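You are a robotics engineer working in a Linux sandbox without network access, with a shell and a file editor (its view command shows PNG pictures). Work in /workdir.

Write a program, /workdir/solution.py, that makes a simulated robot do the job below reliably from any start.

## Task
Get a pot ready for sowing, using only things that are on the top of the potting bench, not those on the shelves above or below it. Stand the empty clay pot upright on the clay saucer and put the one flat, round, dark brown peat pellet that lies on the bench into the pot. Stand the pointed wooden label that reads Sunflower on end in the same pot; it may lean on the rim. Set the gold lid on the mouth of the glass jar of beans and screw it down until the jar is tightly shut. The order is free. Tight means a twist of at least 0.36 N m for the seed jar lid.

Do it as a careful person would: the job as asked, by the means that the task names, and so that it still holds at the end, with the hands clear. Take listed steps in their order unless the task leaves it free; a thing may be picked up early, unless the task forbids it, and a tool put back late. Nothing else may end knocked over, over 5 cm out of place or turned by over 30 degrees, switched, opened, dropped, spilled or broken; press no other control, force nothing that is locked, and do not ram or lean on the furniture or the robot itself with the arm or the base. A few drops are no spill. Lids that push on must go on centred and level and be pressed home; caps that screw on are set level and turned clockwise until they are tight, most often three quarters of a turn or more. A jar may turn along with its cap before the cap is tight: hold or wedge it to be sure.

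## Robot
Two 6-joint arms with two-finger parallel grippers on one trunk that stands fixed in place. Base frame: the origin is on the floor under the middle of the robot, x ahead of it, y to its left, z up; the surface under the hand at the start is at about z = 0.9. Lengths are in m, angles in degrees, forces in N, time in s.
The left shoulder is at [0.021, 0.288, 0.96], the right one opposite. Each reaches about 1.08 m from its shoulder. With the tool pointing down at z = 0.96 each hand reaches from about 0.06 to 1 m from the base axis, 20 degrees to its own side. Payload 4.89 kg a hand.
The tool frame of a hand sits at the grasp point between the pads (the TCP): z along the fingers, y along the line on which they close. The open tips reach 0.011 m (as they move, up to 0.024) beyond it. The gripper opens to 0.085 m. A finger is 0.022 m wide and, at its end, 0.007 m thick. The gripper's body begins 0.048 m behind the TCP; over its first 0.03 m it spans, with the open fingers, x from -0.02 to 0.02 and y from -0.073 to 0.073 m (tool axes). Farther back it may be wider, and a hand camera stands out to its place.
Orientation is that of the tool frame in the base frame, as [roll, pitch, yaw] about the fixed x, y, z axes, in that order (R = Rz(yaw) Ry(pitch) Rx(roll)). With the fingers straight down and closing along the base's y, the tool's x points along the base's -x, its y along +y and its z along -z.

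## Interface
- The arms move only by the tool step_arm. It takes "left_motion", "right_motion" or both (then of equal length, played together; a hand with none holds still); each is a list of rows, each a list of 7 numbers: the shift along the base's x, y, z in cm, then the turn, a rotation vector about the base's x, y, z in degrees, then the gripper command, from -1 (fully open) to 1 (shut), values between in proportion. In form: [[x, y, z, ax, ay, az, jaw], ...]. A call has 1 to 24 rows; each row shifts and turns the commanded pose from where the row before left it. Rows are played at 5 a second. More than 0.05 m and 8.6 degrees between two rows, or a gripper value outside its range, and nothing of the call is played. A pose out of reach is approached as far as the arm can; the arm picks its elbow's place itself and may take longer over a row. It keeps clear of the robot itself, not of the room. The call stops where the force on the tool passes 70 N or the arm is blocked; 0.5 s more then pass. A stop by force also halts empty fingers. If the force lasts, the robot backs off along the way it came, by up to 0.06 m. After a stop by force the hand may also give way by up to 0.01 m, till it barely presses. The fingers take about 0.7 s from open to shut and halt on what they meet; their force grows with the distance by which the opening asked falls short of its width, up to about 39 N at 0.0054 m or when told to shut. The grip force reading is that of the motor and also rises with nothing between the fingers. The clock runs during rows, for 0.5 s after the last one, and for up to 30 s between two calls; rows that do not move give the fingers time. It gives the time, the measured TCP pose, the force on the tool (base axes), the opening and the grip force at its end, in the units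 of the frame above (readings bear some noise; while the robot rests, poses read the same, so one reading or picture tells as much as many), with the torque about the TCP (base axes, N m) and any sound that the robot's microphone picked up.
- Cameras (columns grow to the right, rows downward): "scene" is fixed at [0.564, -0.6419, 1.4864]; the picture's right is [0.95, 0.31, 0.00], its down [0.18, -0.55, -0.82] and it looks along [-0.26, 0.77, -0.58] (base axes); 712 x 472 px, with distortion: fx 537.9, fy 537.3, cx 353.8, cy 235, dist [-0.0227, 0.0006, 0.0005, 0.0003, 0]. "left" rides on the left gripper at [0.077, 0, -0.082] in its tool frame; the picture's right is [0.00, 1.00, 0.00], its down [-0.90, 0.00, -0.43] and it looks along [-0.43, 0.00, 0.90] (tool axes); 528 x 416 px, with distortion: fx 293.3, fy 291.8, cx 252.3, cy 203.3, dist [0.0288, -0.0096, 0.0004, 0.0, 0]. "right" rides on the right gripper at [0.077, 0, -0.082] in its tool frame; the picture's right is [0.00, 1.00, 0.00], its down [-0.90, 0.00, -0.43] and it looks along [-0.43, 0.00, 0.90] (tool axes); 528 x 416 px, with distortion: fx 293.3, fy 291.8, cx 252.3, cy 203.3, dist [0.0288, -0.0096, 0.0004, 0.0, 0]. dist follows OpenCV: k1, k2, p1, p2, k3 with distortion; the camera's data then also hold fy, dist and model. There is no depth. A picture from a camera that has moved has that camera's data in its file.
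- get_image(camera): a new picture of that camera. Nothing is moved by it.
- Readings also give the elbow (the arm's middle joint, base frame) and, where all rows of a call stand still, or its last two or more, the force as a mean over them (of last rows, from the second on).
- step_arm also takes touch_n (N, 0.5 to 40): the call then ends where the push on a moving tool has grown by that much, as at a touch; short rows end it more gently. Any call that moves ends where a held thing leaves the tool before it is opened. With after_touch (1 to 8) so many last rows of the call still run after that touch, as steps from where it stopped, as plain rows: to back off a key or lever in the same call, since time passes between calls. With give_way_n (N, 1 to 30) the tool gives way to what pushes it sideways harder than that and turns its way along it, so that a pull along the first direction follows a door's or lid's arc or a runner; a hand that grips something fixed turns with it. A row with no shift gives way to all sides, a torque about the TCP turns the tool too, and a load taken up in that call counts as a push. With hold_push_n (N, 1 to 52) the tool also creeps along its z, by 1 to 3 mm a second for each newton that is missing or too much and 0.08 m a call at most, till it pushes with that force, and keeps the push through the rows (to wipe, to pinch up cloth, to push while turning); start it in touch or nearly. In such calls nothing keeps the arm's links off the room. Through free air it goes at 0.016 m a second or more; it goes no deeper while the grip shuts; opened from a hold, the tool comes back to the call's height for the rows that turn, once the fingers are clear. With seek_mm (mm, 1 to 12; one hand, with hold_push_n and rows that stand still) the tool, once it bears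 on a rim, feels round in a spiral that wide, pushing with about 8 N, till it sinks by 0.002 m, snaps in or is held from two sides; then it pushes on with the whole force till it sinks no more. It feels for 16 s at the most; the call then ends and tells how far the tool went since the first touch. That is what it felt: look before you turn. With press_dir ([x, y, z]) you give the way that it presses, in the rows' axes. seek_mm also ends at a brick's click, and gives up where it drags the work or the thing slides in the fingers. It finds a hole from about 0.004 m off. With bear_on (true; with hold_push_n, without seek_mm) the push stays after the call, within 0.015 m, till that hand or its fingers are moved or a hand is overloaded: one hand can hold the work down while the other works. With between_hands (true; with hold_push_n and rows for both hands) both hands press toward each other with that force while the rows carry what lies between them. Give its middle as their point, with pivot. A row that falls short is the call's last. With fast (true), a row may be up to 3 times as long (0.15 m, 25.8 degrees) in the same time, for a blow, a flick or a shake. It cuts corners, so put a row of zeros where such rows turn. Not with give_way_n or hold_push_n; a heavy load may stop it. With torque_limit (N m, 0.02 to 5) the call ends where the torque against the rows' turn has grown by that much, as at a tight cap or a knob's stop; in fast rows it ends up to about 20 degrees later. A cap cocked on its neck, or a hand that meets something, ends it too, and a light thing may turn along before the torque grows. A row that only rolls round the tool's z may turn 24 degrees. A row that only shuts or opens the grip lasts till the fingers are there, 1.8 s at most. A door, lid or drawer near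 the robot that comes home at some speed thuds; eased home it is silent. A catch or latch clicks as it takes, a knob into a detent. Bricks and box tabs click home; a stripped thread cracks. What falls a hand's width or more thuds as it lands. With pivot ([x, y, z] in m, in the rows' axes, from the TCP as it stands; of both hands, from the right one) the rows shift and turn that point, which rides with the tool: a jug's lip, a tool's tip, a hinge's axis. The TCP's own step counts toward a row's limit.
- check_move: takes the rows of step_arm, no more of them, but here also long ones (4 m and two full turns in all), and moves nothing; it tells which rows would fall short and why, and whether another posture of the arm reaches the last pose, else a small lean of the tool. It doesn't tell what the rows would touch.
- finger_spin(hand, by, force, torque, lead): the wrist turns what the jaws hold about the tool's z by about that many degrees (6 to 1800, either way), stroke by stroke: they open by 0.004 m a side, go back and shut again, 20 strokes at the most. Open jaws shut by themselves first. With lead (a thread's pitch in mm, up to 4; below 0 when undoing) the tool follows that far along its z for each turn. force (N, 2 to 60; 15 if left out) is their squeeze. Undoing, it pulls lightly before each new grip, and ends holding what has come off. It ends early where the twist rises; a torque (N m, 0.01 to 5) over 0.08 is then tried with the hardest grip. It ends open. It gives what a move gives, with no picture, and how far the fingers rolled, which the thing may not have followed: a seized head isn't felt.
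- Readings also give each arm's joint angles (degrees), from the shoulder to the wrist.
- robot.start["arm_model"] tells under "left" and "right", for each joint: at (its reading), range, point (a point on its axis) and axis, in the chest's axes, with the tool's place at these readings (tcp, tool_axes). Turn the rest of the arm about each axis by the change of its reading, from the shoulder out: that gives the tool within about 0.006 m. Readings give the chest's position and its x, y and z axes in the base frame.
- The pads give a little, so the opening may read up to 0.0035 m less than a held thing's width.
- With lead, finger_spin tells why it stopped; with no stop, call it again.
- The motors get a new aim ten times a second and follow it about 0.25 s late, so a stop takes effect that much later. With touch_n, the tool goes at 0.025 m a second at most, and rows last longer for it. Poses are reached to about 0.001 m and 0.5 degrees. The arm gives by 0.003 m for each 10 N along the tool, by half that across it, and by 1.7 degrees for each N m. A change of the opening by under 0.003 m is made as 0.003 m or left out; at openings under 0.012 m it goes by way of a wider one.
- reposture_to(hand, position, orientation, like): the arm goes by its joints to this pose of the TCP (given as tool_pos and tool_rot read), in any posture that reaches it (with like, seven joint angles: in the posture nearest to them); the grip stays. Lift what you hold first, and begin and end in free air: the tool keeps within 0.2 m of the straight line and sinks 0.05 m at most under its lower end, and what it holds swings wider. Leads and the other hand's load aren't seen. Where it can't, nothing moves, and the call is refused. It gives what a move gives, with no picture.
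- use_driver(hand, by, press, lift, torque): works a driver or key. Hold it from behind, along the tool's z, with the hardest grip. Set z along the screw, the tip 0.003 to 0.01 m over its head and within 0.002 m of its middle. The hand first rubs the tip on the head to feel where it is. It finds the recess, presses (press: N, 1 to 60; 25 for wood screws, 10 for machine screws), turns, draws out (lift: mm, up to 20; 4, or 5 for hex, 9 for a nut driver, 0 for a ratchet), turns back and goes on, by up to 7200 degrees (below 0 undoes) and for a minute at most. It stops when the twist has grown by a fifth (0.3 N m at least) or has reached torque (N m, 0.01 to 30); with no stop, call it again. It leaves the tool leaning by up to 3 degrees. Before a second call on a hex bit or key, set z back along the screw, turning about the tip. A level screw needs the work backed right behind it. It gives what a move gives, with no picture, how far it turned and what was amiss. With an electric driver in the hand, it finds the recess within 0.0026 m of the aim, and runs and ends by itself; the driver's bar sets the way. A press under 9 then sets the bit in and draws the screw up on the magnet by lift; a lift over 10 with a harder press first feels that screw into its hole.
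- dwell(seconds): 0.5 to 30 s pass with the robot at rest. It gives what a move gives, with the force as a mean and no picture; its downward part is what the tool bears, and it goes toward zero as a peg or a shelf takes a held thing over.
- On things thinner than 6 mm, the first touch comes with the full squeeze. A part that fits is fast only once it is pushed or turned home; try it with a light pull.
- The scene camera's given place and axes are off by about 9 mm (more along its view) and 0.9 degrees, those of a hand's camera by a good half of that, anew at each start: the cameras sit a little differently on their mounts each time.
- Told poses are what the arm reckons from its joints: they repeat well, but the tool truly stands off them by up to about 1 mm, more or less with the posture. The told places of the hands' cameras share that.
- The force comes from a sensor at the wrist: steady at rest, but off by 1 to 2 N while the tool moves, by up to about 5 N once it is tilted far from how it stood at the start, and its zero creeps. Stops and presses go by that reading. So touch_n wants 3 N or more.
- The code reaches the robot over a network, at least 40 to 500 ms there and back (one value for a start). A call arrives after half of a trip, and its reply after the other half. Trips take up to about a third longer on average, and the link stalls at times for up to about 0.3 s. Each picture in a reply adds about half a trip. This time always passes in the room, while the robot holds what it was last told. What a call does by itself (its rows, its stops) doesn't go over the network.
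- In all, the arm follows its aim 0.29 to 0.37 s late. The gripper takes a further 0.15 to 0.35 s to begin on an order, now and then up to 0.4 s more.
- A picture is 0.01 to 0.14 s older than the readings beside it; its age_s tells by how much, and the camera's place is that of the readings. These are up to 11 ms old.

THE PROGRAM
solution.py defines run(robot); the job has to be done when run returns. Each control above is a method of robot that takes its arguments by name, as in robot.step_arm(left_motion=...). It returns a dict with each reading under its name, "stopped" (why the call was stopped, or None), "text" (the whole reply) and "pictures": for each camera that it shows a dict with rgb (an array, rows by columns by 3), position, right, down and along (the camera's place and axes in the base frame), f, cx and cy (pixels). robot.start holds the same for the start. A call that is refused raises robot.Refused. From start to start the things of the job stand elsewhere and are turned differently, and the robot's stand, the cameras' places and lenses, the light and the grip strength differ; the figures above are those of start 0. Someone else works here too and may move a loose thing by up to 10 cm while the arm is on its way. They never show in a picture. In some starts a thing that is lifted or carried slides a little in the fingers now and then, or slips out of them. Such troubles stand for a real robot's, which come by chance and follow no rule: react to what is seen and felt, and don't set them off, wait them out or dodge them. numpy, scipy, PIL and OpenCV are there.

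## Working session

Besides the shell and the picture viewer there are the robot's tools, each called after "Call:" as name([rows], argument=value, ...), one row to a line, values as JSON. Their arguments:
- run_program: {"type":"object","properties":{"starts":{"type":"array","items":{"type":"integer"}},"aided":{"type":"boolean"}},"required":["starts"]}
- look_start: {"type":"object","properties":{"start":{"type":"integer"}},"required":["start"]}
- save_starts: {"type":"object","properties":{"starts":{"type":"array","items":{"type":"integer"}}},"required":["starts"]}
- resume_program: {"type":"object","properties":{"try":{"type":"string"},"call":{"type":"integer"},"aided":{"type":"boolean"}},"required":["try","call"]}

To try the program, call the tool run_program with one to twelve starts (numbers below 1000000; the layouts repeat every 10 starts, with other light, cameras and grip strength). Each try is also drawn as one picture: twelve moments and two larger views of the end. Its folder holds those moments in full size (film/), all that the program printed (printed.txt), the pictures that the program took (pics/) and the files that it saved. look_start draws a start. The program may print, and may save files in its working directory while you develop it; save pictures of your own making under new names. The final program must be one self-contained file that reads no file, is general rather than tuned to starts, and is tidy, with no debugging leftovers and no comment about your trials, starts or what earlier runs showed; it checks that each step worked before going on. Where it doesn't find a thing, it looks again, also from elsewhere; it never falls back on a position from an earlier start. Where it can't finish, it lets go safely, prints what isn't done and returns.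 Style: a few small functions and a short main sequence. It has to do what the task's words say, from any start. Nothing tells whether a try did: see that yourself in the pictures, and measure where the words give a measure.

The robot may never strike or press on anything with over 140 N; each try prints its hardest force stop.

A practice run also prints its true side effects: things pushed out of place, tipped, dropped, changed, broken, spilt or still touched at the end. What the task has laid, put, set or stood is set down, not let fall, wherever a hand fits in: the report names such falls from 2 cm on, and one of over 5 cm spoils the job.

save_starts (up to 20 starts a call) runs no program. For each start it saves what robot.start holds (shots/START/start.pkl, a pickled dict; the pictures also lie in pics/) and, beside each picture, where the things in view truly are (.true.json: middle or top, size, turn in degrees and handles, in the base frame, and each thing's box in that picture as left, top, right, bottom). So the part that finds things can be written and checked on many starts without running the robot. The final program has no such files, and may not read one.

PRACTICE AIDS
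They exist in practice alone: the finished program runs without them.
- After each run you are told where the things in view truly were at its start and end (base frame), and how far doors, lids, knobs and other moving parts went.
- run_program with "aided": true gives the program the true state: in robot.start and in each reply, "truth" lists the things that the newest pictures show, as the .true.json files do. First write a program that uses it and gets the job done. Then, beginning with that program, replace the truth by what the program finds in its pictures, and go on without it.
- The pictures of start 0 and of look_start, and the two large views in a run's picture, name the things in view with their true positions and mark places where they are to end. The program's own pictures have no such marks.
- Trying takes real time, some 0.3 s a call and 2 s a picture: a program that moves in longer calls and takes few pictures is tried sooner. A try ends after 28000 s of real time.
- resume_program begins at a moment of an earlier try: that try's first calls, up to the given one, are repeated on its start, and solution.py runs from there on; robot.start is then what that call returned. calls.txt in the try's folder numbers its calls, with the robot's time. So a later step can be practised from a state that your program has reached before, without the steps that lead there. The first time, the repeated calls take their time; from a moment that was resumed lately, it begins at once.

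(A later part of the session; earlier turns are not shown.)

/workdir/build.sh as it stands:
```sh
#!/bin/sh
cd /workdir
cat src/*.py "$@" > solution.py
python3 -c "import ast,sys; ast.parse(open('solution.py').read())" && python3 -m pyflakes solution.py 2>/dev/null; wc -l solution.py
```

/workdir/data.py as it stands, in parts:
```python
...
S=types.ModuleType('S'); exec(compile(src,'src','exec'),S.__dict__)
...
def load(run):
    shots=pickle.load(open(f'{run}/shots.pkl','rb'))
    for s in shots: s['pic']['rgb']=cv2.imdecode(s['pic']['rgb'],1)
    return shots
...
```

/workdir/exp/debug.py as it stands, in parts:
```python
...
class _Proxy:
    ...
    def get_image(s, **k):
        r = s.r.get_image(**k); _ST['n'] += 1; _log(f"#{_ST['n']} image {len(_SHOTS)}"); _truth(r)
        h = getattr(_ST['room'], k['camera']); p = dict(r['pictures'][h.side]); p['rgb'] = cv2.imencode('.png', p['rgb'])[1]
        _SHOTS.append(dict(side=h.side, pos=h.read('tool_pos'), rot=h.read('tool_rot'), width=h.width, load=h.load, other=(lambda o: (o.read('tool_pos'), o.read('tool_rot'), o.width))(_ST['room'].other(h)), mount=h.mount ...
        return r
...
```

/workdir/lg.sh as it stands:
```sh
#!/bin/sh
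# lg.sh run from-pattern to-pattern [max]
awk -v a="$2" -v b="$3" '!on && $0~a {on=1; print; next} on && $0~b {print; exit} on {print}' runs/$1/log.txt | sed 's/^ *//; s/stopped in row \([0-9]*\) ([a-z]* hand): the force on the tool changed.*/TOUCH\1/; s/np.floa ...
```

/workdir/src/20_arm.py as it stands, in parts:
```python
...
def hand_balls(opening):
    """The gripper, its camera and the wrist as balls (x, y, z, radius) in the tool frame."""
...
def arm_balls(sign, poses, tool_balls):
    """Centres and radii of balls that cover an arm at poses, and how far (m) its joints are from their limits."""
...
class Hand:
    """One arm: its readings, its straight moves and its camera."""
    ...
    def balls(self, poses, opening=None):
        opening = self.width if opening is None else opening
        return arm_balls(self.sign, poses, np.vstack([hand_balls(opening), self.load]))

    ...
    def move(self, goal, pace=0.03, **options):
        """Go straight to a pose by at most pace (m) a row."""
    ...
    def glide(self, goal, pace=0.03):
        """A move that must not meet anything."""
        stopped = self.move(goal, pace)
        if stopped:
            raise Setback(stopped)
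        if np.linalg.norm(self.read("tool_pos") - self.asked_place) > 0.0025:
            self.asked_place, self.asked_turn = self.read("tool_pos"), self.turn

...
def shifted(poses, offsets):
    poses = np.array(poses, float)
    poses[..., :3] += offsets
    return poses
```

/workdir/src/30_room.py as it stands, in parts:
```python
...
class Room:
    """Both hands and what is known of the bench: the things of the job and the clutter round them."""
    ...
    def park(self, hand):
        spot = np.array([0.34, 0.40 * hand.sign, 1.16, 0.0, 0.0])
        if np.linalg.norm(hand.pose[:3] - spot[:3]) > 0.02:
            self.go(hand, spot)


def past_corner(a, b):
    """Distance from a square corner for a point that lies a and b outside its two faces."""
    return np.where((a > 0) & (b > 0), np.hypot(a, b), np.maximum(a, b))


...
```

```bash
cd /workdir && for s in 5 6; do echo "--- $s"; ./lg.sh 012_start$s "> locate saucer" "ZZZ" 400 | grep -v "> notice" | grep -B1 "\* pot" | grep -v "^--" | cut -c1-118 | tail -n 12; done; ./lg.sh 012_start5 "> close_on label" "ZZZ" 400 | head -14 | cut -c1-260;  grep "#173" runs/012_start5/log.txt | cut -c100-; echo; ./lg.sh 012_start8 "> shut_jar" "> stand_pot" 400 | grep " r n\|\* pot\|= (" | cut -c1-200
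```

```text
--- 5
#124 t212 r n10 [0.6337 -0.0551 0.9948] [-9.8 0.] w 0.0691 F [-1.2, 0.0, -0.5] Tz 0.0 
* pot (0.626, -0.054, 0.928, -130.0, 0)
#126 t214 r n2 [0.5921 -0.0427 0.9944] [-9.8 0.] w 0.0691 F [-0.8, 0.0, -1.7] Tz 0.0 
* pot (0.584, -0.042, 0.928, -130.0, 0)
#127 t217 r n16 {'touch_n': 4.0} [0.5924 -0.0426 0.9716] [-9.8 -0.] w 0.0691 F [-0.5, 0.0, 0.8] Tz 0.02 TOUCH15
* pot (0.585, -0.042, 0.905, -130.0, 0)
--- 6
#134 t294 r n12 [0.4484 0.037 0.9956] [-0.9 0.1] w 0.0695 F [-0.4, -0.2, -1.6] Tz 0.01 
* pot (0.441, 0.038, 0.928, -122.0, 0)
#135 image 27
* pot (0.441, 0.037, 0.928, -122.0, 0)
#136 t297 r n2 [0.413 0.0376 0.9959] [-1.5 0.2] w 0.0695 F [-0.1, -0.2, -1.3] Tz 0.03 
* pot (0.405, 0.038, 0.929, -123.0, 0)
#137 t301 r n17 {'touch_n': 4.0} [0.4131 0.0376 0.9721] [-2. 0.1] w 0.0695 F [-0.2, 0.3, 0.3] Tz 0.03 TOUCH15
* pot (0.405, 0.038, 0.905, -123.0, 0)
#159 t340 r n1 [0.406 0.0396 0.9961] [0.2 -0.1] w 0.0473 F [-0.3, 0.4, 0.4] Tz 0.02 
* pot (0.406, 0.04, 0.905, -122.0, 0)
#160 t342 r n2 [0.4056 0.0393 1.0223] [0.7 -0.1] w 0.0473 F [-0.3, 0.6, -0.3] Tz 0.0 
* pot (0.405, 0.04, 0.905, -122.0, 0)
> close_on label
#168 t270 r n1 [0.3626 -0.195 0.9243] [136.5 -0.2] w 0.018 F [-0.3, 1.0, 3.1] Tz 0.02 
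* label (0.39, -0.22, 0.9, 137.0, 0)
#169 t272 r n3 [0.3623 -0.1951 0.9445] [136.5 -0.3] w 0.018 F [-1.1, 0.6, 1.1] Tz -0.01 
* label (0.39, -0.22, 0.92, 137.0, 1)
#170 t275 r n9 [0.4576 -0.1359 0.966] [83.5 11.5] w 0.018 F [0.2, -0.2, 1.3] Tz 0.02 
* label (0.454, -0.167, 0.919, 83.0, 14)
#171 t278 r n10 [0.5444 -0.061 1.0783] [29.1 43.1] w 0.018 F [0.3, 0.0, -0.1] Tz 0.04 
* label (0.536, -0.066, 0.994, 29.0, 46)
#172 t280 r n5 [0.5894 -0.0405 1.0915] [19.8 72.] w 0.018 F [0.4, 1.2, 0.4] Tz -0.06 
* label (0.602, -0.036, 0.995, 20.0, 74)
#173 t282 r n21 {'touch_n': 3.0} [0.5896 -0.0404 1.061] [19.9 71.9] w 0.0088 F [0.7, 1.5, 1.3] Tz -0.1 stopped in row 9 (right hand): the held thing l
* label (0.597, -0.039, 0.915, -3.0, 51)
! Setback the label is not in the hand
 Tz -0.1 stopped in row 9 (right hand): the held thing left the tool; the commanded pose is now the measured one

= (<<run_path>.Hand object at 0x7f7d5e04dfd0>, (30.0), array([0.6952, 0.0908, 0.942 , 10. , 52.]))
= (<<run_path>.Hand object at 0x7f7d5e04dfd0>, (30.0), array([0.7 , 0.0916, 0.942 , 10. , 52.]))
#50 t88 r n14 [0.6336 0.0802 0.9519] [9.7 52.5] w 0.0853 F [0.8, -2.0, 0.2] Tz 0.25 
* pot (0.432, -0.135, 0.893, 127.0, 19)
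* pot (0.432, -0.136, 0.893, 127.0, 19)
#52 t92 r n14 {'touch_n': 5.0} [0.6995 0.0889 0.9326] [10.5 51.3] w 0.0853 F [0.3, -1.3, -0.5] Tz 0.14 
* pot (0.455, -0.132, 0.893, 119.0, 83)
#53 t94 r n1 [0.6997 0.0888 0.9327] [10.4 51.3] w 0.0596 F [0.6, -1.7, -0.5] Tz 0.15 
#112 t191 r n1 [0.6996 0.089 0.9327] [10.5 51.4] w 0.0853 F [1.1, -2.0, -0.5] Tz 0.24 
#113 t192 r n5 [0.6311 0.0731 0.9271] [11. 50.9] w 0.0853 F [1.0, -1.3, -0.3] Tz 0.15 
* pot (0.403, -0.149, 0.892, 122.0, 83)
```

```bash
cd /workdir && ls runs/012_start8/film; for s in 5 6; do ./lg.sh 012_start$s "> stand_pot" "> release" 400 | grep -v "> notice" | grep -B1 "\* pot\|seen pot" | grep -v "^--" | cut -c1-100 | tail -n 14 | head -11; echo; done;  python3 -c "
import cv2,numpy as np,glob
f=sorted(glob.glob('runs/012_start8/film/*'))
cv2.imwrite('view/a.png',np.hstack([cv2.imread(f[i]) for i in (3,4)]))
"
```

```text
00_0s.png
01_20s.png
02_45s.png
03_64s.png
04_83s.png
05_100s.png
06_128s.png
07_154s.png
08_184s.png
09_218s.png
10_272s.png
11_312s.png
= seen pot [0.3933 -0.1143 0.9 0.] fit 1.00 seen 1.00 err [-0.7 0.7]
#119 image 25
= seen pot [0.3937 -0.1143 0.9 0.] fit 1.00 seen 0.83 err [-0.3 0.7]
= seen pot [0.3937 -0.1143 0.9 0.] fit 1.00 seen 0.83 err [-0.3 0.7]
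#122 t208 r n1 [0.3946 -0.1148 0.9667] [-9.8 0.2] w 0.0691 F [-0.8, 0.0, 1.5] Tz 0.0 
* pot (0.387, -0.114, 0.9, -130.0, 0)
#123 t210 r n4 [0.3961 -0.1152 0.9947] [-9.8 0.1] w 0.0691 F [-1.2, 0.2, -1.1] Tz 0.0 
* pot (0.388, -0.114, 0.928, -130.0, 0)
#124 t212 r n10 [0.6337 -0.0551 0.9948] [-9.8 0.] w 0.0691 F [-1.2, 0.0, -0.5] Tz 0.0 
* pot (0.626, -0.054, 0.928, -130.0, 0)
#126 t214 r n2 [0.5921 -0.0427 0.9944] [-9.8 0.] w 0.0691 F [-0.8, 0.0, -1.7] Tz 0.0 

= seen pot [0.3958 -0.2448 0.9 0.] fit 1.00 seen 1.00 err [0.8 0.2]
= seen pot [0.3958 -0.2448 0.9 0.] fit 1.00 seen 1.00 err [0.8 0.2]
#132 t289 r n1 [0.3971 -0.246 0.9671] [-0.8 0.] w 0.0695 F [-0.5, 0.8, 2.3] Tz 0.02 
* pot (0.389, -0.246, 0.9, -122.0, 0)
#133 t291 r n4 [0.3982 -0.2475 0.9956] [-1.8 0.] w 0.0695 F [-0.2, 0.1, -1.9] Tz 0.0 
* pot (0.39, -0.247, 0.928, -123.0, 0)
#134 t294 r n12 [0.4484 0.037 0.9956] [-0.9 0.1] w 0.0695 F [-0.4, -0.2, -1.6] Tz 0.01 
* pot (0.441, 0.038, 0.928, -122.0, 0)
#135 image 27
* pot (0.441, 0.037, 0.928, -122.0, 0)
#136 t297 r n2 [0.413 0.0376 0.9959] [-1.5 0.2] w 0.0695 F [-0.1, -0.2, -1.3] Tz 0.03 
```

View /workdir/view/a.png

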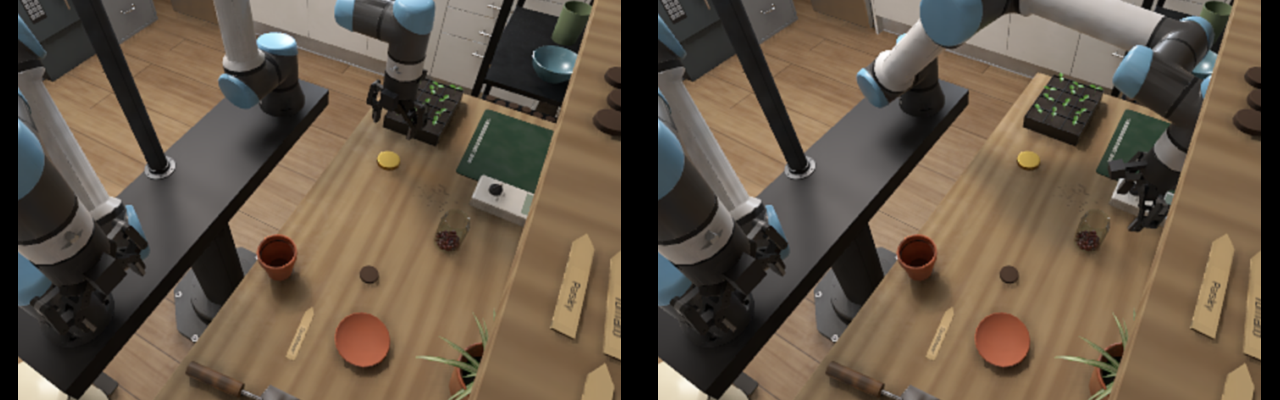

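```bash
cd /workdir && python3 -c "
import cv2,numpy as np,glob
f=sorted(glob.glob('runs/012_start8/film/*'))
cv2.imwrite('view/a.png',np.hstack([cv2.imread(f[i]) for i in (5,9)]))
"; grep -n "^ *#\(4[4-9]\|5[01]\) " runs/012_start8/log.txt | cut -c1-150; grep "pot" runs/012_start8/log.txt | head -4 | cut -c1-420
```

```text
68:  #44 image 17
76:    #45 t80 l n4  [0.6529 0.168  1.011 ] [57.6 -1.6] w 0.0853 F [0.1, 0.2, 0.2] Tz -0.01 
77:    #46 t81 l n2  [0.6807 0.1518 1.0107] [69.5 -1.4] w 0.0853 F [-0.1, 0.2, -0.1] Tz 0.0 
78:    #47 t83 l n7  [0.7558 0.1223 1.0232] [ 29.8 -11.9] w 0.0853 F [0.3, -0.3, -0.2] Tz -0.03 
79:    #48 image 18
86:    #49 t85 l n1  [0.7618 0.1232 1.023 ] [ 29.9 -12. ] w 0.0853 F [-0.1, -0.3, 0.3] Tz -0.02 
87:    #50 t88 r n14  [0.6336 0.0802 0.9519] [ 9.7 52.5] w 0.0853 F [0.8, -2.0, 0.2] Tz 0.25 
89:    #51 image 19
> search ['jar', 'label', 'lid', 'pellet', 'pot', 'saucer']
  = {'lid': array([0.4955, 0.2474, 0.9   , 0.    ]), 'jar': array([0.705 , 0.0925, 0.9   , 0.    ]), 'pellet': array([ 0.5945, -0.0689,  0.9   ,  0.    ]), 'saucer': array([ 0.6439, -0.1979,  0.9   ,  0.    ]), 'label': array([ 0.5334, -0.238 ,  0.9   , 97.2761]), 'pot': array([ 0.4412, -0.1955,  0.9   ,  0.    ])}
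     * pot (0.425, -0.146, 0.9, 124.0, 0)
       * pot (0.432, -0.135, 0.893, 127.0, 19)
```

View /workdir/view/a.png

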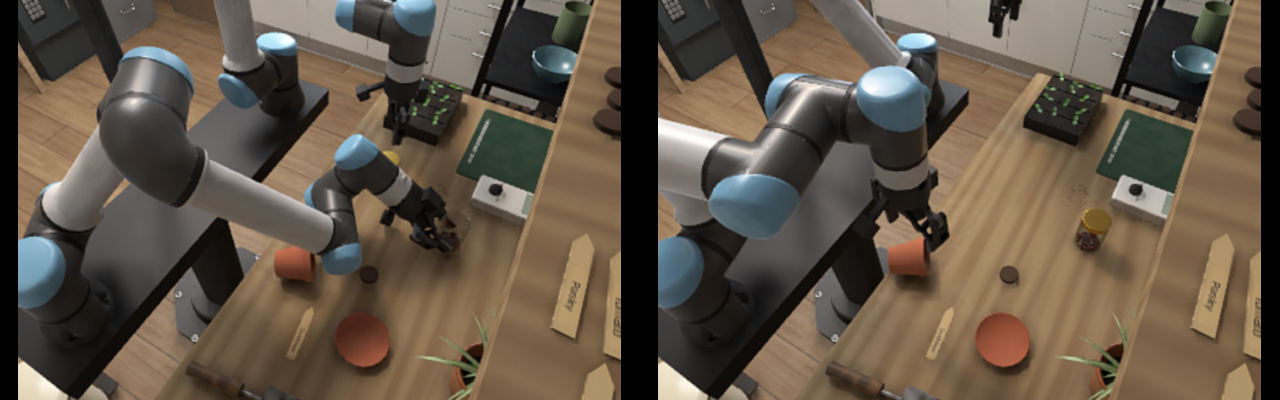

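```bash
cd /workdir && ./lg.sh 009_start0 "> calibrate" "> seat_lid" 400 | grep " r n\|\* pot\|= (" | tail -n 8 | cut -c1-150; grep -n -B3 "\* pot (0.425" runs/012_start8/log.txt | cut -c1-130; grep -m3 "= {" runs/009_start0/log.txt | cut -c1-400 | head -1; cat > t12.py <<'E'
from data import *
np.set_printoptions(precision=3,suppress=True,linewidth=200)
h=S.Hand.__new__(S.Hand); h.side='right'; h.sign=-1; h.load=np.zeros((0,4))
for pose,pot in (([0.6336,0.0802,0.942,10,52],(0.425,-0.146)),([0.537,0.084,0.942,-10,52],(0.355,-0.059)),([0.468,0.096,0.942,-10,52],(0.355,-0.059))):
    c,r,sl=S.arm_balls(-1,np.array(pose,float),S.hand_balls(0.085))
    d=S.past_corner(np.hypot(c[:,0]-pot[0],c[:,1]-pot[1])-0.04,c[:,2]-0.974)-r
    print(pose,d.min(),c[d.argmin()],r[d.argmin()]); print(c[-19:-12])
E
python3 t12.py
```

```text
= (<<run_path>.Hand object at 0x7fcc39251fd0>, (30.0), array([0.5327, 0.0867, 0.942 , -10. , 52.]))
= (<<run_path>.Hand object at 0x7fcc39251fd0>, (30.0), array([0.5358, 0.084 , 0.942 , -10. , 52.]))
#48 t90 r n13 [0.4666 0.0964 0.9424] [-10.2 51.8] dev [-0.8 0.8 1.6] w 0.0851 F [-0.2, 1.1, -1.5] Tz -0.24 
#50 t94 r n15 {'touch_n': 5.0} [0.5362 0.0843 0.9436] [-10.1 52.] dev [-0.8 1.1 3.2] w 0.0851 F [-0.1, 1.2, -1.5] Tz -0.27 
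* pot (0.372, -0.066, 0.894, -115.0, 13)
#51 t96 r n1 [0.5363 0.0848 0.9436] [-10. 52.1] dev [-0.7 1.6 3.2] w 0.0596 F [-0.3, 2.0, -0.4] Tz -0.26 
* pot (0.372, -0.067, 0.894, -115.0, 13)
* pot (0.372, -0.068, 0.895, -115.0, 13)
20-  = {'lid': array([0.4955, 0.2474, 0.9   , 0.    ]), 'jar': array([0.705 , 0.0925, 0.9   , 0.    ]), 'pellet': array([ 0.5945, 
21-> calibrate ('label', 'saucer', 'pellet')
22-  #19 t32 r n7  [ 0.5328 -0.2387  1.0214] [10.  0.] w 0.0853 F [-0.8, -1.0, -0.8] Tz 0.0 
23:     * pot (0.425, -0.146, 0.9, 124.0, 0)
  = {'lid': array([0.4445, 0.2503, 0.9   , 0.    ]), 'pellet': array([0.4525, 0.0398, 0.9   , 0.    ]), 'jar': array([0.5425, 0.085 , 0.9   , 0.    ]), 'saucer': array([ 0.5878, -0.0564,  0.9   ,  0.    ]), 'label': array([ 0.407 , -0.1924,  0.9   , 89.5648]), 'pot': array([ 0.3583, -0.0521,  0.9   ,  0.    ])}
[0.6336, 0.0802, 0.942, 10, 52] 0.0033507972078459583 [ 0.471 -0.094  1.016] 0.048
[[ 0.42   0.027  1.053]
 [ 0.393  0.007  1.016]
 [ 0.419 -0.027  1.016]
 [ 0.445 -0.06   1.016]
 [ 0.471 -0.094  1.016]
 [ 0.441 -0.118  1.057]
 [ 0.411 -0.143  1.097]]
[0.537, 0.084, 0.942, -10, 52] 0.014271729865588195 [ 0.39  -0.029  1.036] 0.048
[[ 0.322  0.086  1.063]
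 [ 0.294  0.054  1.036]
 [ 0.326  0.026  1.036]
 [ 0.358 -0.001  1.036]
 [ 0.39  -0.029  1.036]
 [ 0.365 -0.06   1.076]
 [ 0.34  -0.09   1.115]]
[0.468, 0.096, 0.942, -10, 52] 0.021963872367218237 [ 0.334 -0.016  1.043] 0.048
[[ 0.255  0.093  1.067]
 [ 0.23   0.057  1.043]
 [ 0.264  0.033  1.043]
 [ 0.299  0.008  1.043]
 [ 0.334 -0.016  1.043]
 [ 0.312 -0.048  1.084]
 [ 0.291 -0.081  1.124]]
```

```bash
cd /workdir && cat > exp/e7.py <<'E'

def run(robot):
    s = robot.start
    print(s['right_joint angles'], s['right_elbow'], s['right_tool_pos'], s['right_tool_rot'])
    cv2.imwrite('scene.png', robot.get_image(camera='scene')['pictures']['scene']['rgb'][..., ::-1])
E
./build.sh exp/e7.py; ls shots | head -3; python3 -c "
import pickle
s=pickle.load(open('/workdir/shots/0/start.pkl','rb')); m=s['arm_model']['right']; print(m)
"; grep -n "^ *5[01] \|^5[01]" runs/009_start0/calls.txt | cut -c1-150
```

```text
1112 solution.py
0
1
10
{'at': [20.41, -14.07, 0.0, 81.39, 67.37, 89.9, 20.4], 'range': [[-170.0, 170.0], [-95.0, 112.0], [0.0, 0.0], [2.0, 164.0], [-66.0, 273.0], [-170.0, 170.0], [-175.0, 175.0]], 'point': [[0.06, -0.42, 0.0], [0.0119, -0.2907, 0.0], [0.0119, -0.2907, 0.0], [-0.0393, -0.4495, 0.4123], [0.2997, -0.3233, 0.5634], [0.2554, -0.2043, 0.5634], [0.3492, -0.1693, 0.4635]], 'axis': [[0.0, 0.0, 1.0], [-0.3487, 0.9372, 0.0], [0.0, 0.0, 0.0], [-0.3487, 0.9372, 0.0], [0.3487, -0.9372, 0.0], [-0.9372, -0.3487, -0.0008], [0.0001, 0.0019, -1.0]], 'slides': [False, False, False, False, False, False, False], 'tcp': [0.3492, -0.169, 0.3214], 'tool_axes': [[-1.0, -0.0001, -0.0001], [-0.0001, 1.0, 0.0019], [0.0001, 0.0019, -1.0]]}
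50:50 94.0 s step_arm
51:51 95.8 s step_arm
500:500 908.5 s step_arm
501:501 908.8 s get_image
502:502 911.8 s step_arm
503:503 912.1 s get_image
504:504 915.4 s step_arm
505:505 915.6 s get_image
506:506 919.1 s step_arm
507:507 919.4 s get_image
508:508 924.5 s step_arm
509:509 927.3 s step_arm
510:510 927.6 s get_image
511:511 930.4 s step_arm
512:512 930.7 s get_image
513:513 936.0 s step_arm
514:514 936.2 s get_image
515:515 940.3 s step_arm
516:516 940.6 s get_image
517:517 944.2 s step_arm
518:518 946.2 s step_arm
519:519 946.7 s get_image
```

Call:
resume_program(try="009_start0", call=50)

```text
start 0: the program ran to its end; ended at 95 s after 1 calls; force stops 0; side effects: clay pot is still touched; picture: runs/013_start0/film.png
truly, at the start (base frame, m): clay pot middle [0.355, -0.059, 0.937], turned -105.0 degrees; clay saucer middle [0.583, -0.063, 0.907], turned 156.0 degrees; peat pellet middle [0.458, 0.039, 0.904], turned -153.0 degrees; plant label middle [0.401, -0.202, 0.901], turned -90.0 degrees; seed jar middle [0.547, 0.082, 0.944], turned -62.0 degrees; seed jar lid middle [0.45, 0.25, 0.906], turned -180.0 degrees; heat mat dial middle [0.712, 0.258, 0.94], turned to -60.0 degrees (shut -60.0, open 60.0); seedling tray middle [0.46, 0.47, 0.934], turned -180.0 degrees; garden trowel middle [0.478, -0.38, 0.913], turned -172.0 degrees
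truly, at the end (base frame, m): clay pot middle [0.372, -0.066, 0.942], turned -115.0 degrees; clay saucer middle [0.583, -0.063, 0.907], turned 156.0 degrees; peat pellet middle [0.458, 0.039, 0.904], turned -153.0 degrees; plant label middle [0.401, -0.202, 0.901], turned -90.0 degrees; seed jar middle [0.547, 0.082, 0.944], turned -62.0 degrees; seed jar lid middle [0.45, 0.25, 0.906], turned -180.0 degrees; heat mat dial middle [0.712, 0.258, 0.94], turned to -60.0 degrees (shut -60.0, open 60.0); heat mat middle [0.73, 0.398, 0.916], turned -90.0 degrees; heat mat cord middle [0.906, 0.213, 0.954]; heat mat plug middle [0.94, 0.2, 1.1], turned -90.0 degrees; spider plant middle [0.789, -0.173, 0.975], turned -180.0 degrees; seedling tray middle [0.46, 0.47, 0.934], turned -180.0 degrees
truly, parts that move: heat mat dial turns from -60 (shut) to 60 (open) degrees: -60 at the start, -60 to -60 on the way, -60 at the end; bag sealer press arm turns from -32 (shut) to 0 (open) degrees: -32 at the start, -32 to -32 on the way, -32 at the end
[49.0, 33.4, 0.0, 101.6, 168.6, 132.4, 45.9] [0.208, -0.2391, 1.315] [0.5362, 0.0844, 0.9437] [179.5, 52.0, 169.5]
```

```bash
cd /workdir && cat > t12.py <<'E'
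from data import *
from scipy.spatial.transform import Rotation as R
np.set_printoptions(precision=3,suppress=True,linewidth=200)
m=pickle.load(open('/workdir/shots/0/start.pkl','rb'))['arm_model']['right']
q=np.array([49.0, 33.4, 0.0, 101.6, 168.6, 132.4, 45.9])
P=np.vstack([m['point'],m['tcp']]); A=np.array(m['axis'])
for i in range(7):
    if i==2: continue
    r=R.from_rotvec(A[i]*(q[i]-m['at'][i]),degrees=True); P[i+1:]=P[i]+r.apply(P[i+1:]-P[i]); A[i+1:]=r.apply(A[i+1:]) if i<6 else A[i+1:]
print(P+[0,0,.96])
E
python3 t12.py; python3 -c "
import cv2
a=cv2.imread('/workdir/runs/013_start0/scene.png'); cv2.imwrite('/workdir/view/a.png',cv2.resize(a[40:400,0:480],None,fx=2,fy=2,interpolation=cv2.INTER_CUBIC))"
```

```text
[[ 0.06  -0.42   0.96 ]
 [-0.044 -0.329  0.96 ]
 [-0.044 -0.329  0.96 ]
 [ 0.208 -0.239  1.315]
 [ 0.39  -0.03   1.038]
 [ 0.294  0.054  1.038]
 [ 0.427  0.103  1.032]
 [ 0.537  0.084  0.944]]
```

View /workdir/view/a.png

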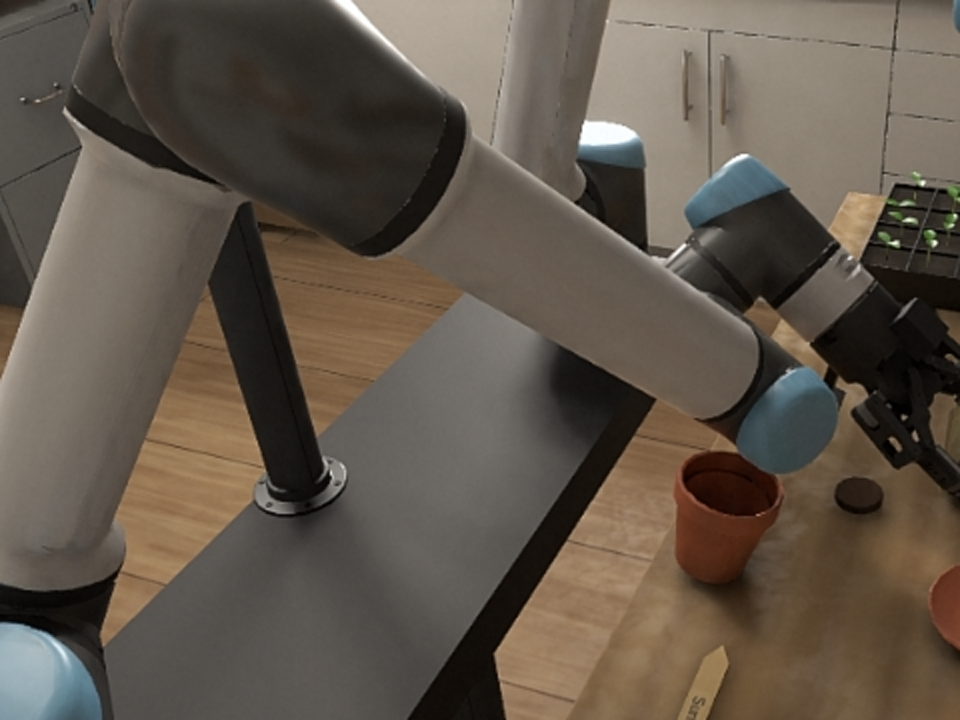

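```bash
cd /workdir && cat > exp/e7.py <<'E'

def probe(h, pose, d, n, tag):
    pose = np.array(pose, float)
    h.glide(pose)
    for i in range(n):
        p = shifted(pose, np.array(d) * (i + 1))
        st = h.move(p)
        dev = h.pose[:3] - p[:3]
        if st or np.linalg.norm(dev) > 0.002:
            break
    c, r, _ = h.balls(h.pose)
    print(tag, i, p.round(3), (dev * 1000).round(1), st and st[:60], 'wrist', c[7].round(3), 'knuckle', c[-18].round(3), 'fore end', c[-15].round(3), 'fore', c[-14].round(3), c[-13].round(3))
    h.glide(pose)

def run(robot):
    room = Room(robot); h = room.left
    room.park(room.right)
    h.glide(np.array([0.5, 0.25, 1.2, -10, 30]))
    probe(h, [0.68, 0.22, 1.09, -10, 88], [0, 0, -0.003], 18, 'bench')
    h.glide(np.array([0.5, 0.2, 1.12, 0, 30]))
    h.glide(np.array([0.5, 0.15, 1.06, 0, 0]))
    h.glide(np.array([0.55, 0.09, 1.022, 0, 0]))
    probe(h, [0.70, 0.07, 1.022, 0, 0], [0, 0, 0.003], 20, 'shelf .70')
    probe(h, [0.76, 0.07, 1.012, 0, 0], [0, 0, 0.003], 20, 'shelf .76')
    probe(h, [0.80, 0.07, 0.98, 0, 0], [0, 0, 0.003], 20, 'shelf .80')
    probe(h, [0.80, 0.07, 0.98, 0, -12], [0, 0, 0.003], 20, 'shelf .80 tilt')
E
./build.sh exp/e7.py
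```

```text
1133 solution.py
```

Call:
run_program(starts=[7])

```text
start 7: the program crashed; ended at 7 s after 3 calls; force stops 0; side effects: none; picture: runs/014_start7/film.png
truly, at the start (base frame, m): clay pot middle [0.485, 0.014, 0.937], turned 160.0 degrees; clay saucer middle [0.62, -0.03, 0.907], turned 180.0 degrees; peat pellet middle [0.385, -0.2, 0.904], turned -119.0 degrees; plant label middle [0.494, -0.152, 0.901], turned 71.0 degrees; seed jar middle [0.652, 0.165, 0.944], turned -50.0 degrees; garden trowel middle [0.478, -0.33, 0.913], turned -172.0 degrees; seed jar lid middle [0.45, 0.3, 0.906], turned -180.0 degrees; peat pellet middle [0.774, 0.158, 1.364], turned -90.0 degrees; peat pellet middle [0.772, 0.061, 1.364], turned -92.0 degrees; peat pellet middle [0.782, 0.109, 1.364], turned -94.0 degrees
truly, at the end (base frame, m): clay pot middle [0.485, 0.014, 0.937], turned 160.0 degrees; clay saucer middle [0.62, -0.03, 0.907], turned 180.0 degrees; peat pellet middle [0.385, -0.2, 0.904], turned -119.0 degrees; plant label middle [0.494, -0.152, 0.901], turned 71.0 degrees; seed jar middle [0.652, 0.165, 0.944], turned -50.0 degrees; heat mat dial middle [0.712, 0.308, 0.94], turned to -60.0 degrees (shut -60.0, open 60.0); heat mat middle [0.73, 0.448, 0.916], turned -90.0 degrees; garden trowel middle [0.478, -0.33, 0.913], turned -172.0 degrees; heat mat cord middle [0.906, 0.263, 0.954]; peat pellet middle [0.774, 0.158, 1.364], turned -90.0 degrees; seed jar lid middle [0.45, 0.3, 0.906], turned -180.0 degrees; seed pouch middle [0.43, -0.53, 0.901], its own corners [[0.467, -0.462, 0.9], [0.382, -0.469, 0.9], [0.393, -0.598, 0.9], [0.478, -0.591, 0.9]], 100% lying open; peat pellet middle [0.782, 0.109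, 1.364], turned -94.0 degrees; peat pellet middle [0.772, 0.061, 1.364], turned -92.0 degrees; hand brush middle [0.52, -0.62, 0.939], turned -180.0 degrees; peat pellet middle [0.825, 0.061, 1.364], turned -93.0 degrees
truly, parts that move: bag sealer press arm turns from -32 (shut) to 0 (open) degrees: -32 at the start, -32 to -32 on the way, -32 at the end; heat mat dial turns from -60 (shut) to 60 (open) degrees: -60 at the start, -60 to -60 on the way, -60 at the end
Traceback (most recent call last):
  File "solution.py", line 1126, in run
    probe(h, [0.68, 0.22, 1.09, -10, 88], [0, 0, -0.003], 18, 'bench')
    ~~~~~^^^^^^^^^^^^^^^^^^^^^^^^^^^^^^^^^^^^^^^^^^^^^^^^^^^^^^^^^^^^^
  File "solution.py", line 1111, in probe
    h.glide(pose)
    ~~~~~~~^^^^^^
  File "solution.py", line 512, in glide
    raise Setback(stopped)
<run_path>.Setback: stopped in row 9 (left hand): the arm was blocked; the commanded pose is now the measured one
```

```bash
cd /workdir && ls && wc -l src/* && cat build.sh && cat src/00_head.py src/10_view.py
```

```text
build.sh
clutter.pkl
data.py
exp
lg.sh
mont.py
mont2.py
mounts.pkl
o1.txt
o2.txt
pics
rows0.pkl
rows1.pkl
runs
sheet.py
shots
solution.py
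src
start0
t1.py
t10.py
t11.py
t12.py
t2.py
t3.py
t4.py
t5.py
t6.py
t7.py
t8.py
t9.py
view
   88 src/00_head.py
   76 src/10_view.py
  209 src/15_find.py
  158 src/20_arm.py
  125 src/30_room.py
  109 src/35_look.py
   95 src/40_handle.py
  111 src/45_pot.py
   94 src/50_jar.py
   42 src/90_main.py
 1107 total
#!/bin/sh
cd /workdir
cat src/*.py "$@" > solution.py
python3 -c "import ast,sys; ast.parse(open('solution.py').read())" && python3 -m pyflakes solution.py 2>/dev/null; wc -l solution.py
"""Prepare a pot for sowing and shut the bean jar, with two arms and their hand cameras.

A pose is [x, y, z, yaw, tilt]: the fingers always close along a level line, yaw is their heading and
tilt their lean from straight down towards that heading. The camera is behind or below the fingers.
"""
from collections import namedtuple
from contextlib import suppress

import cv2
import numpy as np
from scipy import ndimage
from scipy.spatial.distance import cdist
from scipy.spatial.transform import Rotation

BENCH = 0.9                        # height of the bench top
SHELF_X, SHELF_Z = 0.64, 1.334     # beyond this x a shelf may hang this low
WORK_AREA = (0.26, 0.88, -0.50, 0.48)
HOVER = 1.022                      # tool height that clears all things and still fits under the shelf
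OPEN = 0.085
UP = np.array([0.0, 0.0, 1.0])
YAWS = np.arange(-180.0, 180.0, 10.0)
GRID_ORIGIN, GRID_CELL, GRID_SHAPE = np.array([0.20, -0.70, BENCH]), 0.01, (80, 140, 16)

# Outlines of the round things: (radius, height over the foot) of their rings.
RINGS = {
    "pot": [(0.026, 0.0), (0.040, 0.058), (0.040, 0.074)],
    "saucer": [(0.036, 0.0), (0.052, 0.014)],
    "pellet": [(0.020, 0.0), (0.020, 0.009)],
    "lid": [(0.029, 0.0), (0.029, 0.012)],
    "jar": [(0.029, 0.0), (0.029, 0.072), (0.026, 0.087)],
    "beans": [(0.026, 0.002), (0.026, 0.014)],
    "stack": [(0.036, 0.0), (0.052, 0.014), (0.040, 0.063), (0.040, 0.079)],       # the pot on the saucer
}
LABEL_LENGTH, LABEL_WIDTH, LABEL_POINT = 0.110, 0.018, 0.016
OUTLINE_POINTS = 72

# How things look: the least shares of the outline that fit and that show, then the ranges of their redness, yellowness,
# brightness against the surroundings, spread of brightness, fine grain, and of the share of wood round them.
ANY = (-9.0, 9.0)
LOOKS = {
    "pot": (0.55, 0.5, (0.25, 1.3), ANY, (-2.5, -0.2), (0.6, 9.0), ANY, ANY),
    "stack": (0.5, 0.5, (0.25, 1.3), ANY, (-2.5, -0.2), (0.6, 9.0), ANY, ANY),
    "saucer": (0.6, 0.5, (0.25, 0.55), (-0.1, 0.2), (-0.4, 0.6), (0.0, 0.6), ANY, ANY),
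    "pellet": (0.55, 0.7, (-0.04, 0.15), (-0.19, -0.03), (-1.0, -0.1), (0.0, 0.7), ANY, (0.4, 1.0)),
    "label": (0.7, 0.8, (-0.14, 0.06), (-0.08, 0.1), (0.1, 0.7), ANY, ANY, (0.7, 1.0)),
    "lid": (0.6, 0.5, (-0.12, 0.2), (0.28, 1.0), ANY, ANY, ANY, ANY),
    "jar": (0.5, 0.5, ANY, (-0.4, 0.05), (-3.0, -0.4), ANY, (0.015, 9.0), ANY),
    "beans": (0.0, 0.8, (0.12, 0.9), (-0.3, 0.08), (-1.6, -0.35), (0.4, 9.0), (0.03, 9.0), (0.5, 1.0)),
}

THINGS = ("pot", "saucer", "pellet", "label", "jar", "lid")
RESTS_ON = {"pot": ("saucer", "pellet", "label"), "saucer": ("pot",)}
ROUGHLY = {"jar": "beans", "pot": "stack"}                 # what a thing is found by where its own outline does not show
SURVEY_SPOTS = ((0.38, 0.32), (0.54, 0.30), (0.54, 0.04), (0.38, 0.04))
FROM_BEHIND, FROM_ABOVE = (0.0, 0.0), (-12.0, 0.058)       # tilt of the hand, and how far it is ahead of what it looks at
POT_FOOT, POT_FLOOR = 0.905, 0.911
IN_POT_Z = 0.996                   # the lowest tool height at which the fingers can still open in the pot
JAR_HOLDS = ((52.0, 0.942), (58.0, 0.952))                 # tilt and height of the hand that holds the jar
SEATED_Z, STROKE, PITCH, TIGHT = 1.0045, 60, 0.003, 0.6
LABEL_GRIP, LABEL_TILT = 0.036, 72.0
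LABEL_TIP = np.array([LABEL_GRIP + LABEL_LENGTH / 2, 0.0, 0.0225])

# How things are taken: the opening, the TCP's height over the foot, the least width when held, and balls that cover them.
Grip = namedtuple("Grip", "opening height narrowest balls")
GRIPS = {
    "pot": Grip(OPEN, 0.066, 0.063, [(0, 0, 0.008, 0.042), (0, 0, 0.036, 0.032)]),
    "pellet": Grip(0.06, 0.0245, 0.034, [(x, y, 0.019, 0.012) for x, y in ((0.009, 0), (-0.009, 0), (0, 0.009), (0, -0.009))]),
    "lid": Grip(0.075, 0.0225, 0.054, [(0.018 * np.cos(a), 0.018 * np.sin(a), 0.014, 0.011) for a in np.arange(8) * np.pi / 4]),
    "label": Grip(0.03, 0.0237, 0.014, [(x, 0, 0.022, 0.008) for x in np.linspace(-0.012, 0.084, 7)]),
}


class Setback(Exception):
    """A step did not go as planned and has to be tried again."""


def heading(degrees):
    a = np.radians(degrees)
    return np.stack([np.cos(a), np.sin(a), np.zeros_like(a)], -1)


def wrap(degrees):
    return (degrees + 180.0) % 360.0 - 180.0


def gap(a, b):
    return float(np.hypot(a[0] - b[0], a[1] - b[1]))


# ---------------------------------------------------------------- pictures

class View:
    """A picture of a hand camera: how base points fall into it, and its colours against the bench's wood."""

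    def __init__(self, picture, hand, balls):
        self.picture, self.hand = picture, hand
        self.aim(hand.mount)
        logs = np.log(cv2.GaussianBlur(picture["rgb"].astype(np.float32), (0, 0), 0.8) + 4.0)
        self.hidden = np.zeros(logs.shape[:2], np.float32)
        for centre, radius in balls:
            depth, distance = (centre - self.eye) @ self.axes[2], np.linalg.norm(centre - self.eye)
            if depth > max(0.04, 0.5 * distance):
                cv2.circle(self.hidden, [int(v) for v in self.project(centre)], int(picture["f"] * radius * distance / depth**2), 1.0, -1)
        self.hidden[-22:] = 1.0
        colour = np.dstack([logs[..., 0] - logs[..., 1], logs[..., 1] - logs[..., 2], logs.mean(-1)])
        on_bench = self.sample(np.dstack([colour, self.hidden]), plane((0.38, 0.85, -0.4, 0.3), 0.008, BENCH), 1.0)
        on_bench = on_bench[on_bench[..., 3] < 0.5][:, :3]
        if hand.wood is None:
            hand.wood = np.median(on_bench[:, :2], axis=0)
        wooden = np.abs(on_bench[:, :2] - hand.wood).max(1) < 0.12
        wood = np.median(on_bench[wooden], axis=0) if wooden.sum() > 50 else np.r_[hand.wood, np.median(colour[..., 2])]
        self.red, self.yellow, self.light = np.moveaxis((colour - wood).astype(np.float32), -1, 0)

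    def aim(self, mount):
        told = np.array([self.picture[name] for name in ("right", "down", "along")])
        self.eye = self.picture["position"] + mount[:3] @ told
        self.axes = Rotation.from_rotvec(mount[3:]).as_matrix() @ told

    def project(self, points):
        lens = self.picture
        x, y, z = np.moveaxis((points - self.eye) @ self.axes.T, -1, 0)
        z = np.maximum(z, 1e-4)
        x, y = x / z, y / z
        k1, k2, p1, p2, k3 = lens["dist"]
        r2 = np.minimum(x * x + y * y, 2.0)
        scale = 1 + r2 * (k1 + r2 * (k2 + r2 * k3))
        x, y = np.clip(x, -5, 5), np.clip(y, -5, 5)
        x, y = x * scale + 2 * p1 * x * y + p2 * (r2 + 2 * x * x), y * scale + p1 * (r2 + 2 * y * y) + 2 * p2 * x * y
        return np.stack([lens["f"] * x + lens["cx"], lens["fy"] * y + lens["cy"]], -1)

    def sample(self, image, points, outside=0.0):
        """The image's values at a grid (rows, columns, 3) of base points."""
        return pick(image, self.project(points), outside)

    def likeness(self, name):
        """For each pixel: about 0 on the bare wood, 1 or more for the thing's colour."""
        if name in ("pot", "saucer", "stack", "beans"):
            return np.clip(self.red / 0.3, 0, 1.5)
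        if name == "lid":
            return np.clip(self.yellow / 0.35, 0, 2) * (self.red > -0.2)
        if name == "pellet":
            tint = np.clip((self.red - self.yellow) / 0.15, -0.5, 1.2) * (self.red < 0.2)
            return 0.6 * tint + 0.4 * np.clip(-self.light / 0.55, -1, 1.1)
        if name == "jar":
            return np.clip(-(self.red + self.yellow + self.light) / 0.7, -1, 1.5)
        return np.clip(self.light / 0.25, -4, 3)

    def hide(self, points):
        """Count what lies behind the hull of points as not seen."""
        corners = cv2.convexHull(self.project(points).astype(np.int32))
        cv2.fillConvexPoly(self.hidden, corners, 1.0)

    def sees(self, points):
        return self.sample(self.hidden, points, 1.0) < 0.01


def pick(image, pixels, outside=0.0):
    return cv2.remap(image, pixels.astype(np.float32), None, cv2.INTER_LINEAR, borderValue=(outside,) * 4)


def plane(area, cell, z):
    x, y = np.meshgrid(np.arange(area[0], area[1], cell), np.arange(area[2], area[3], cell), indexing="ij")
    return np.stack([x, y, np.full_like(x, z)], -1)
```

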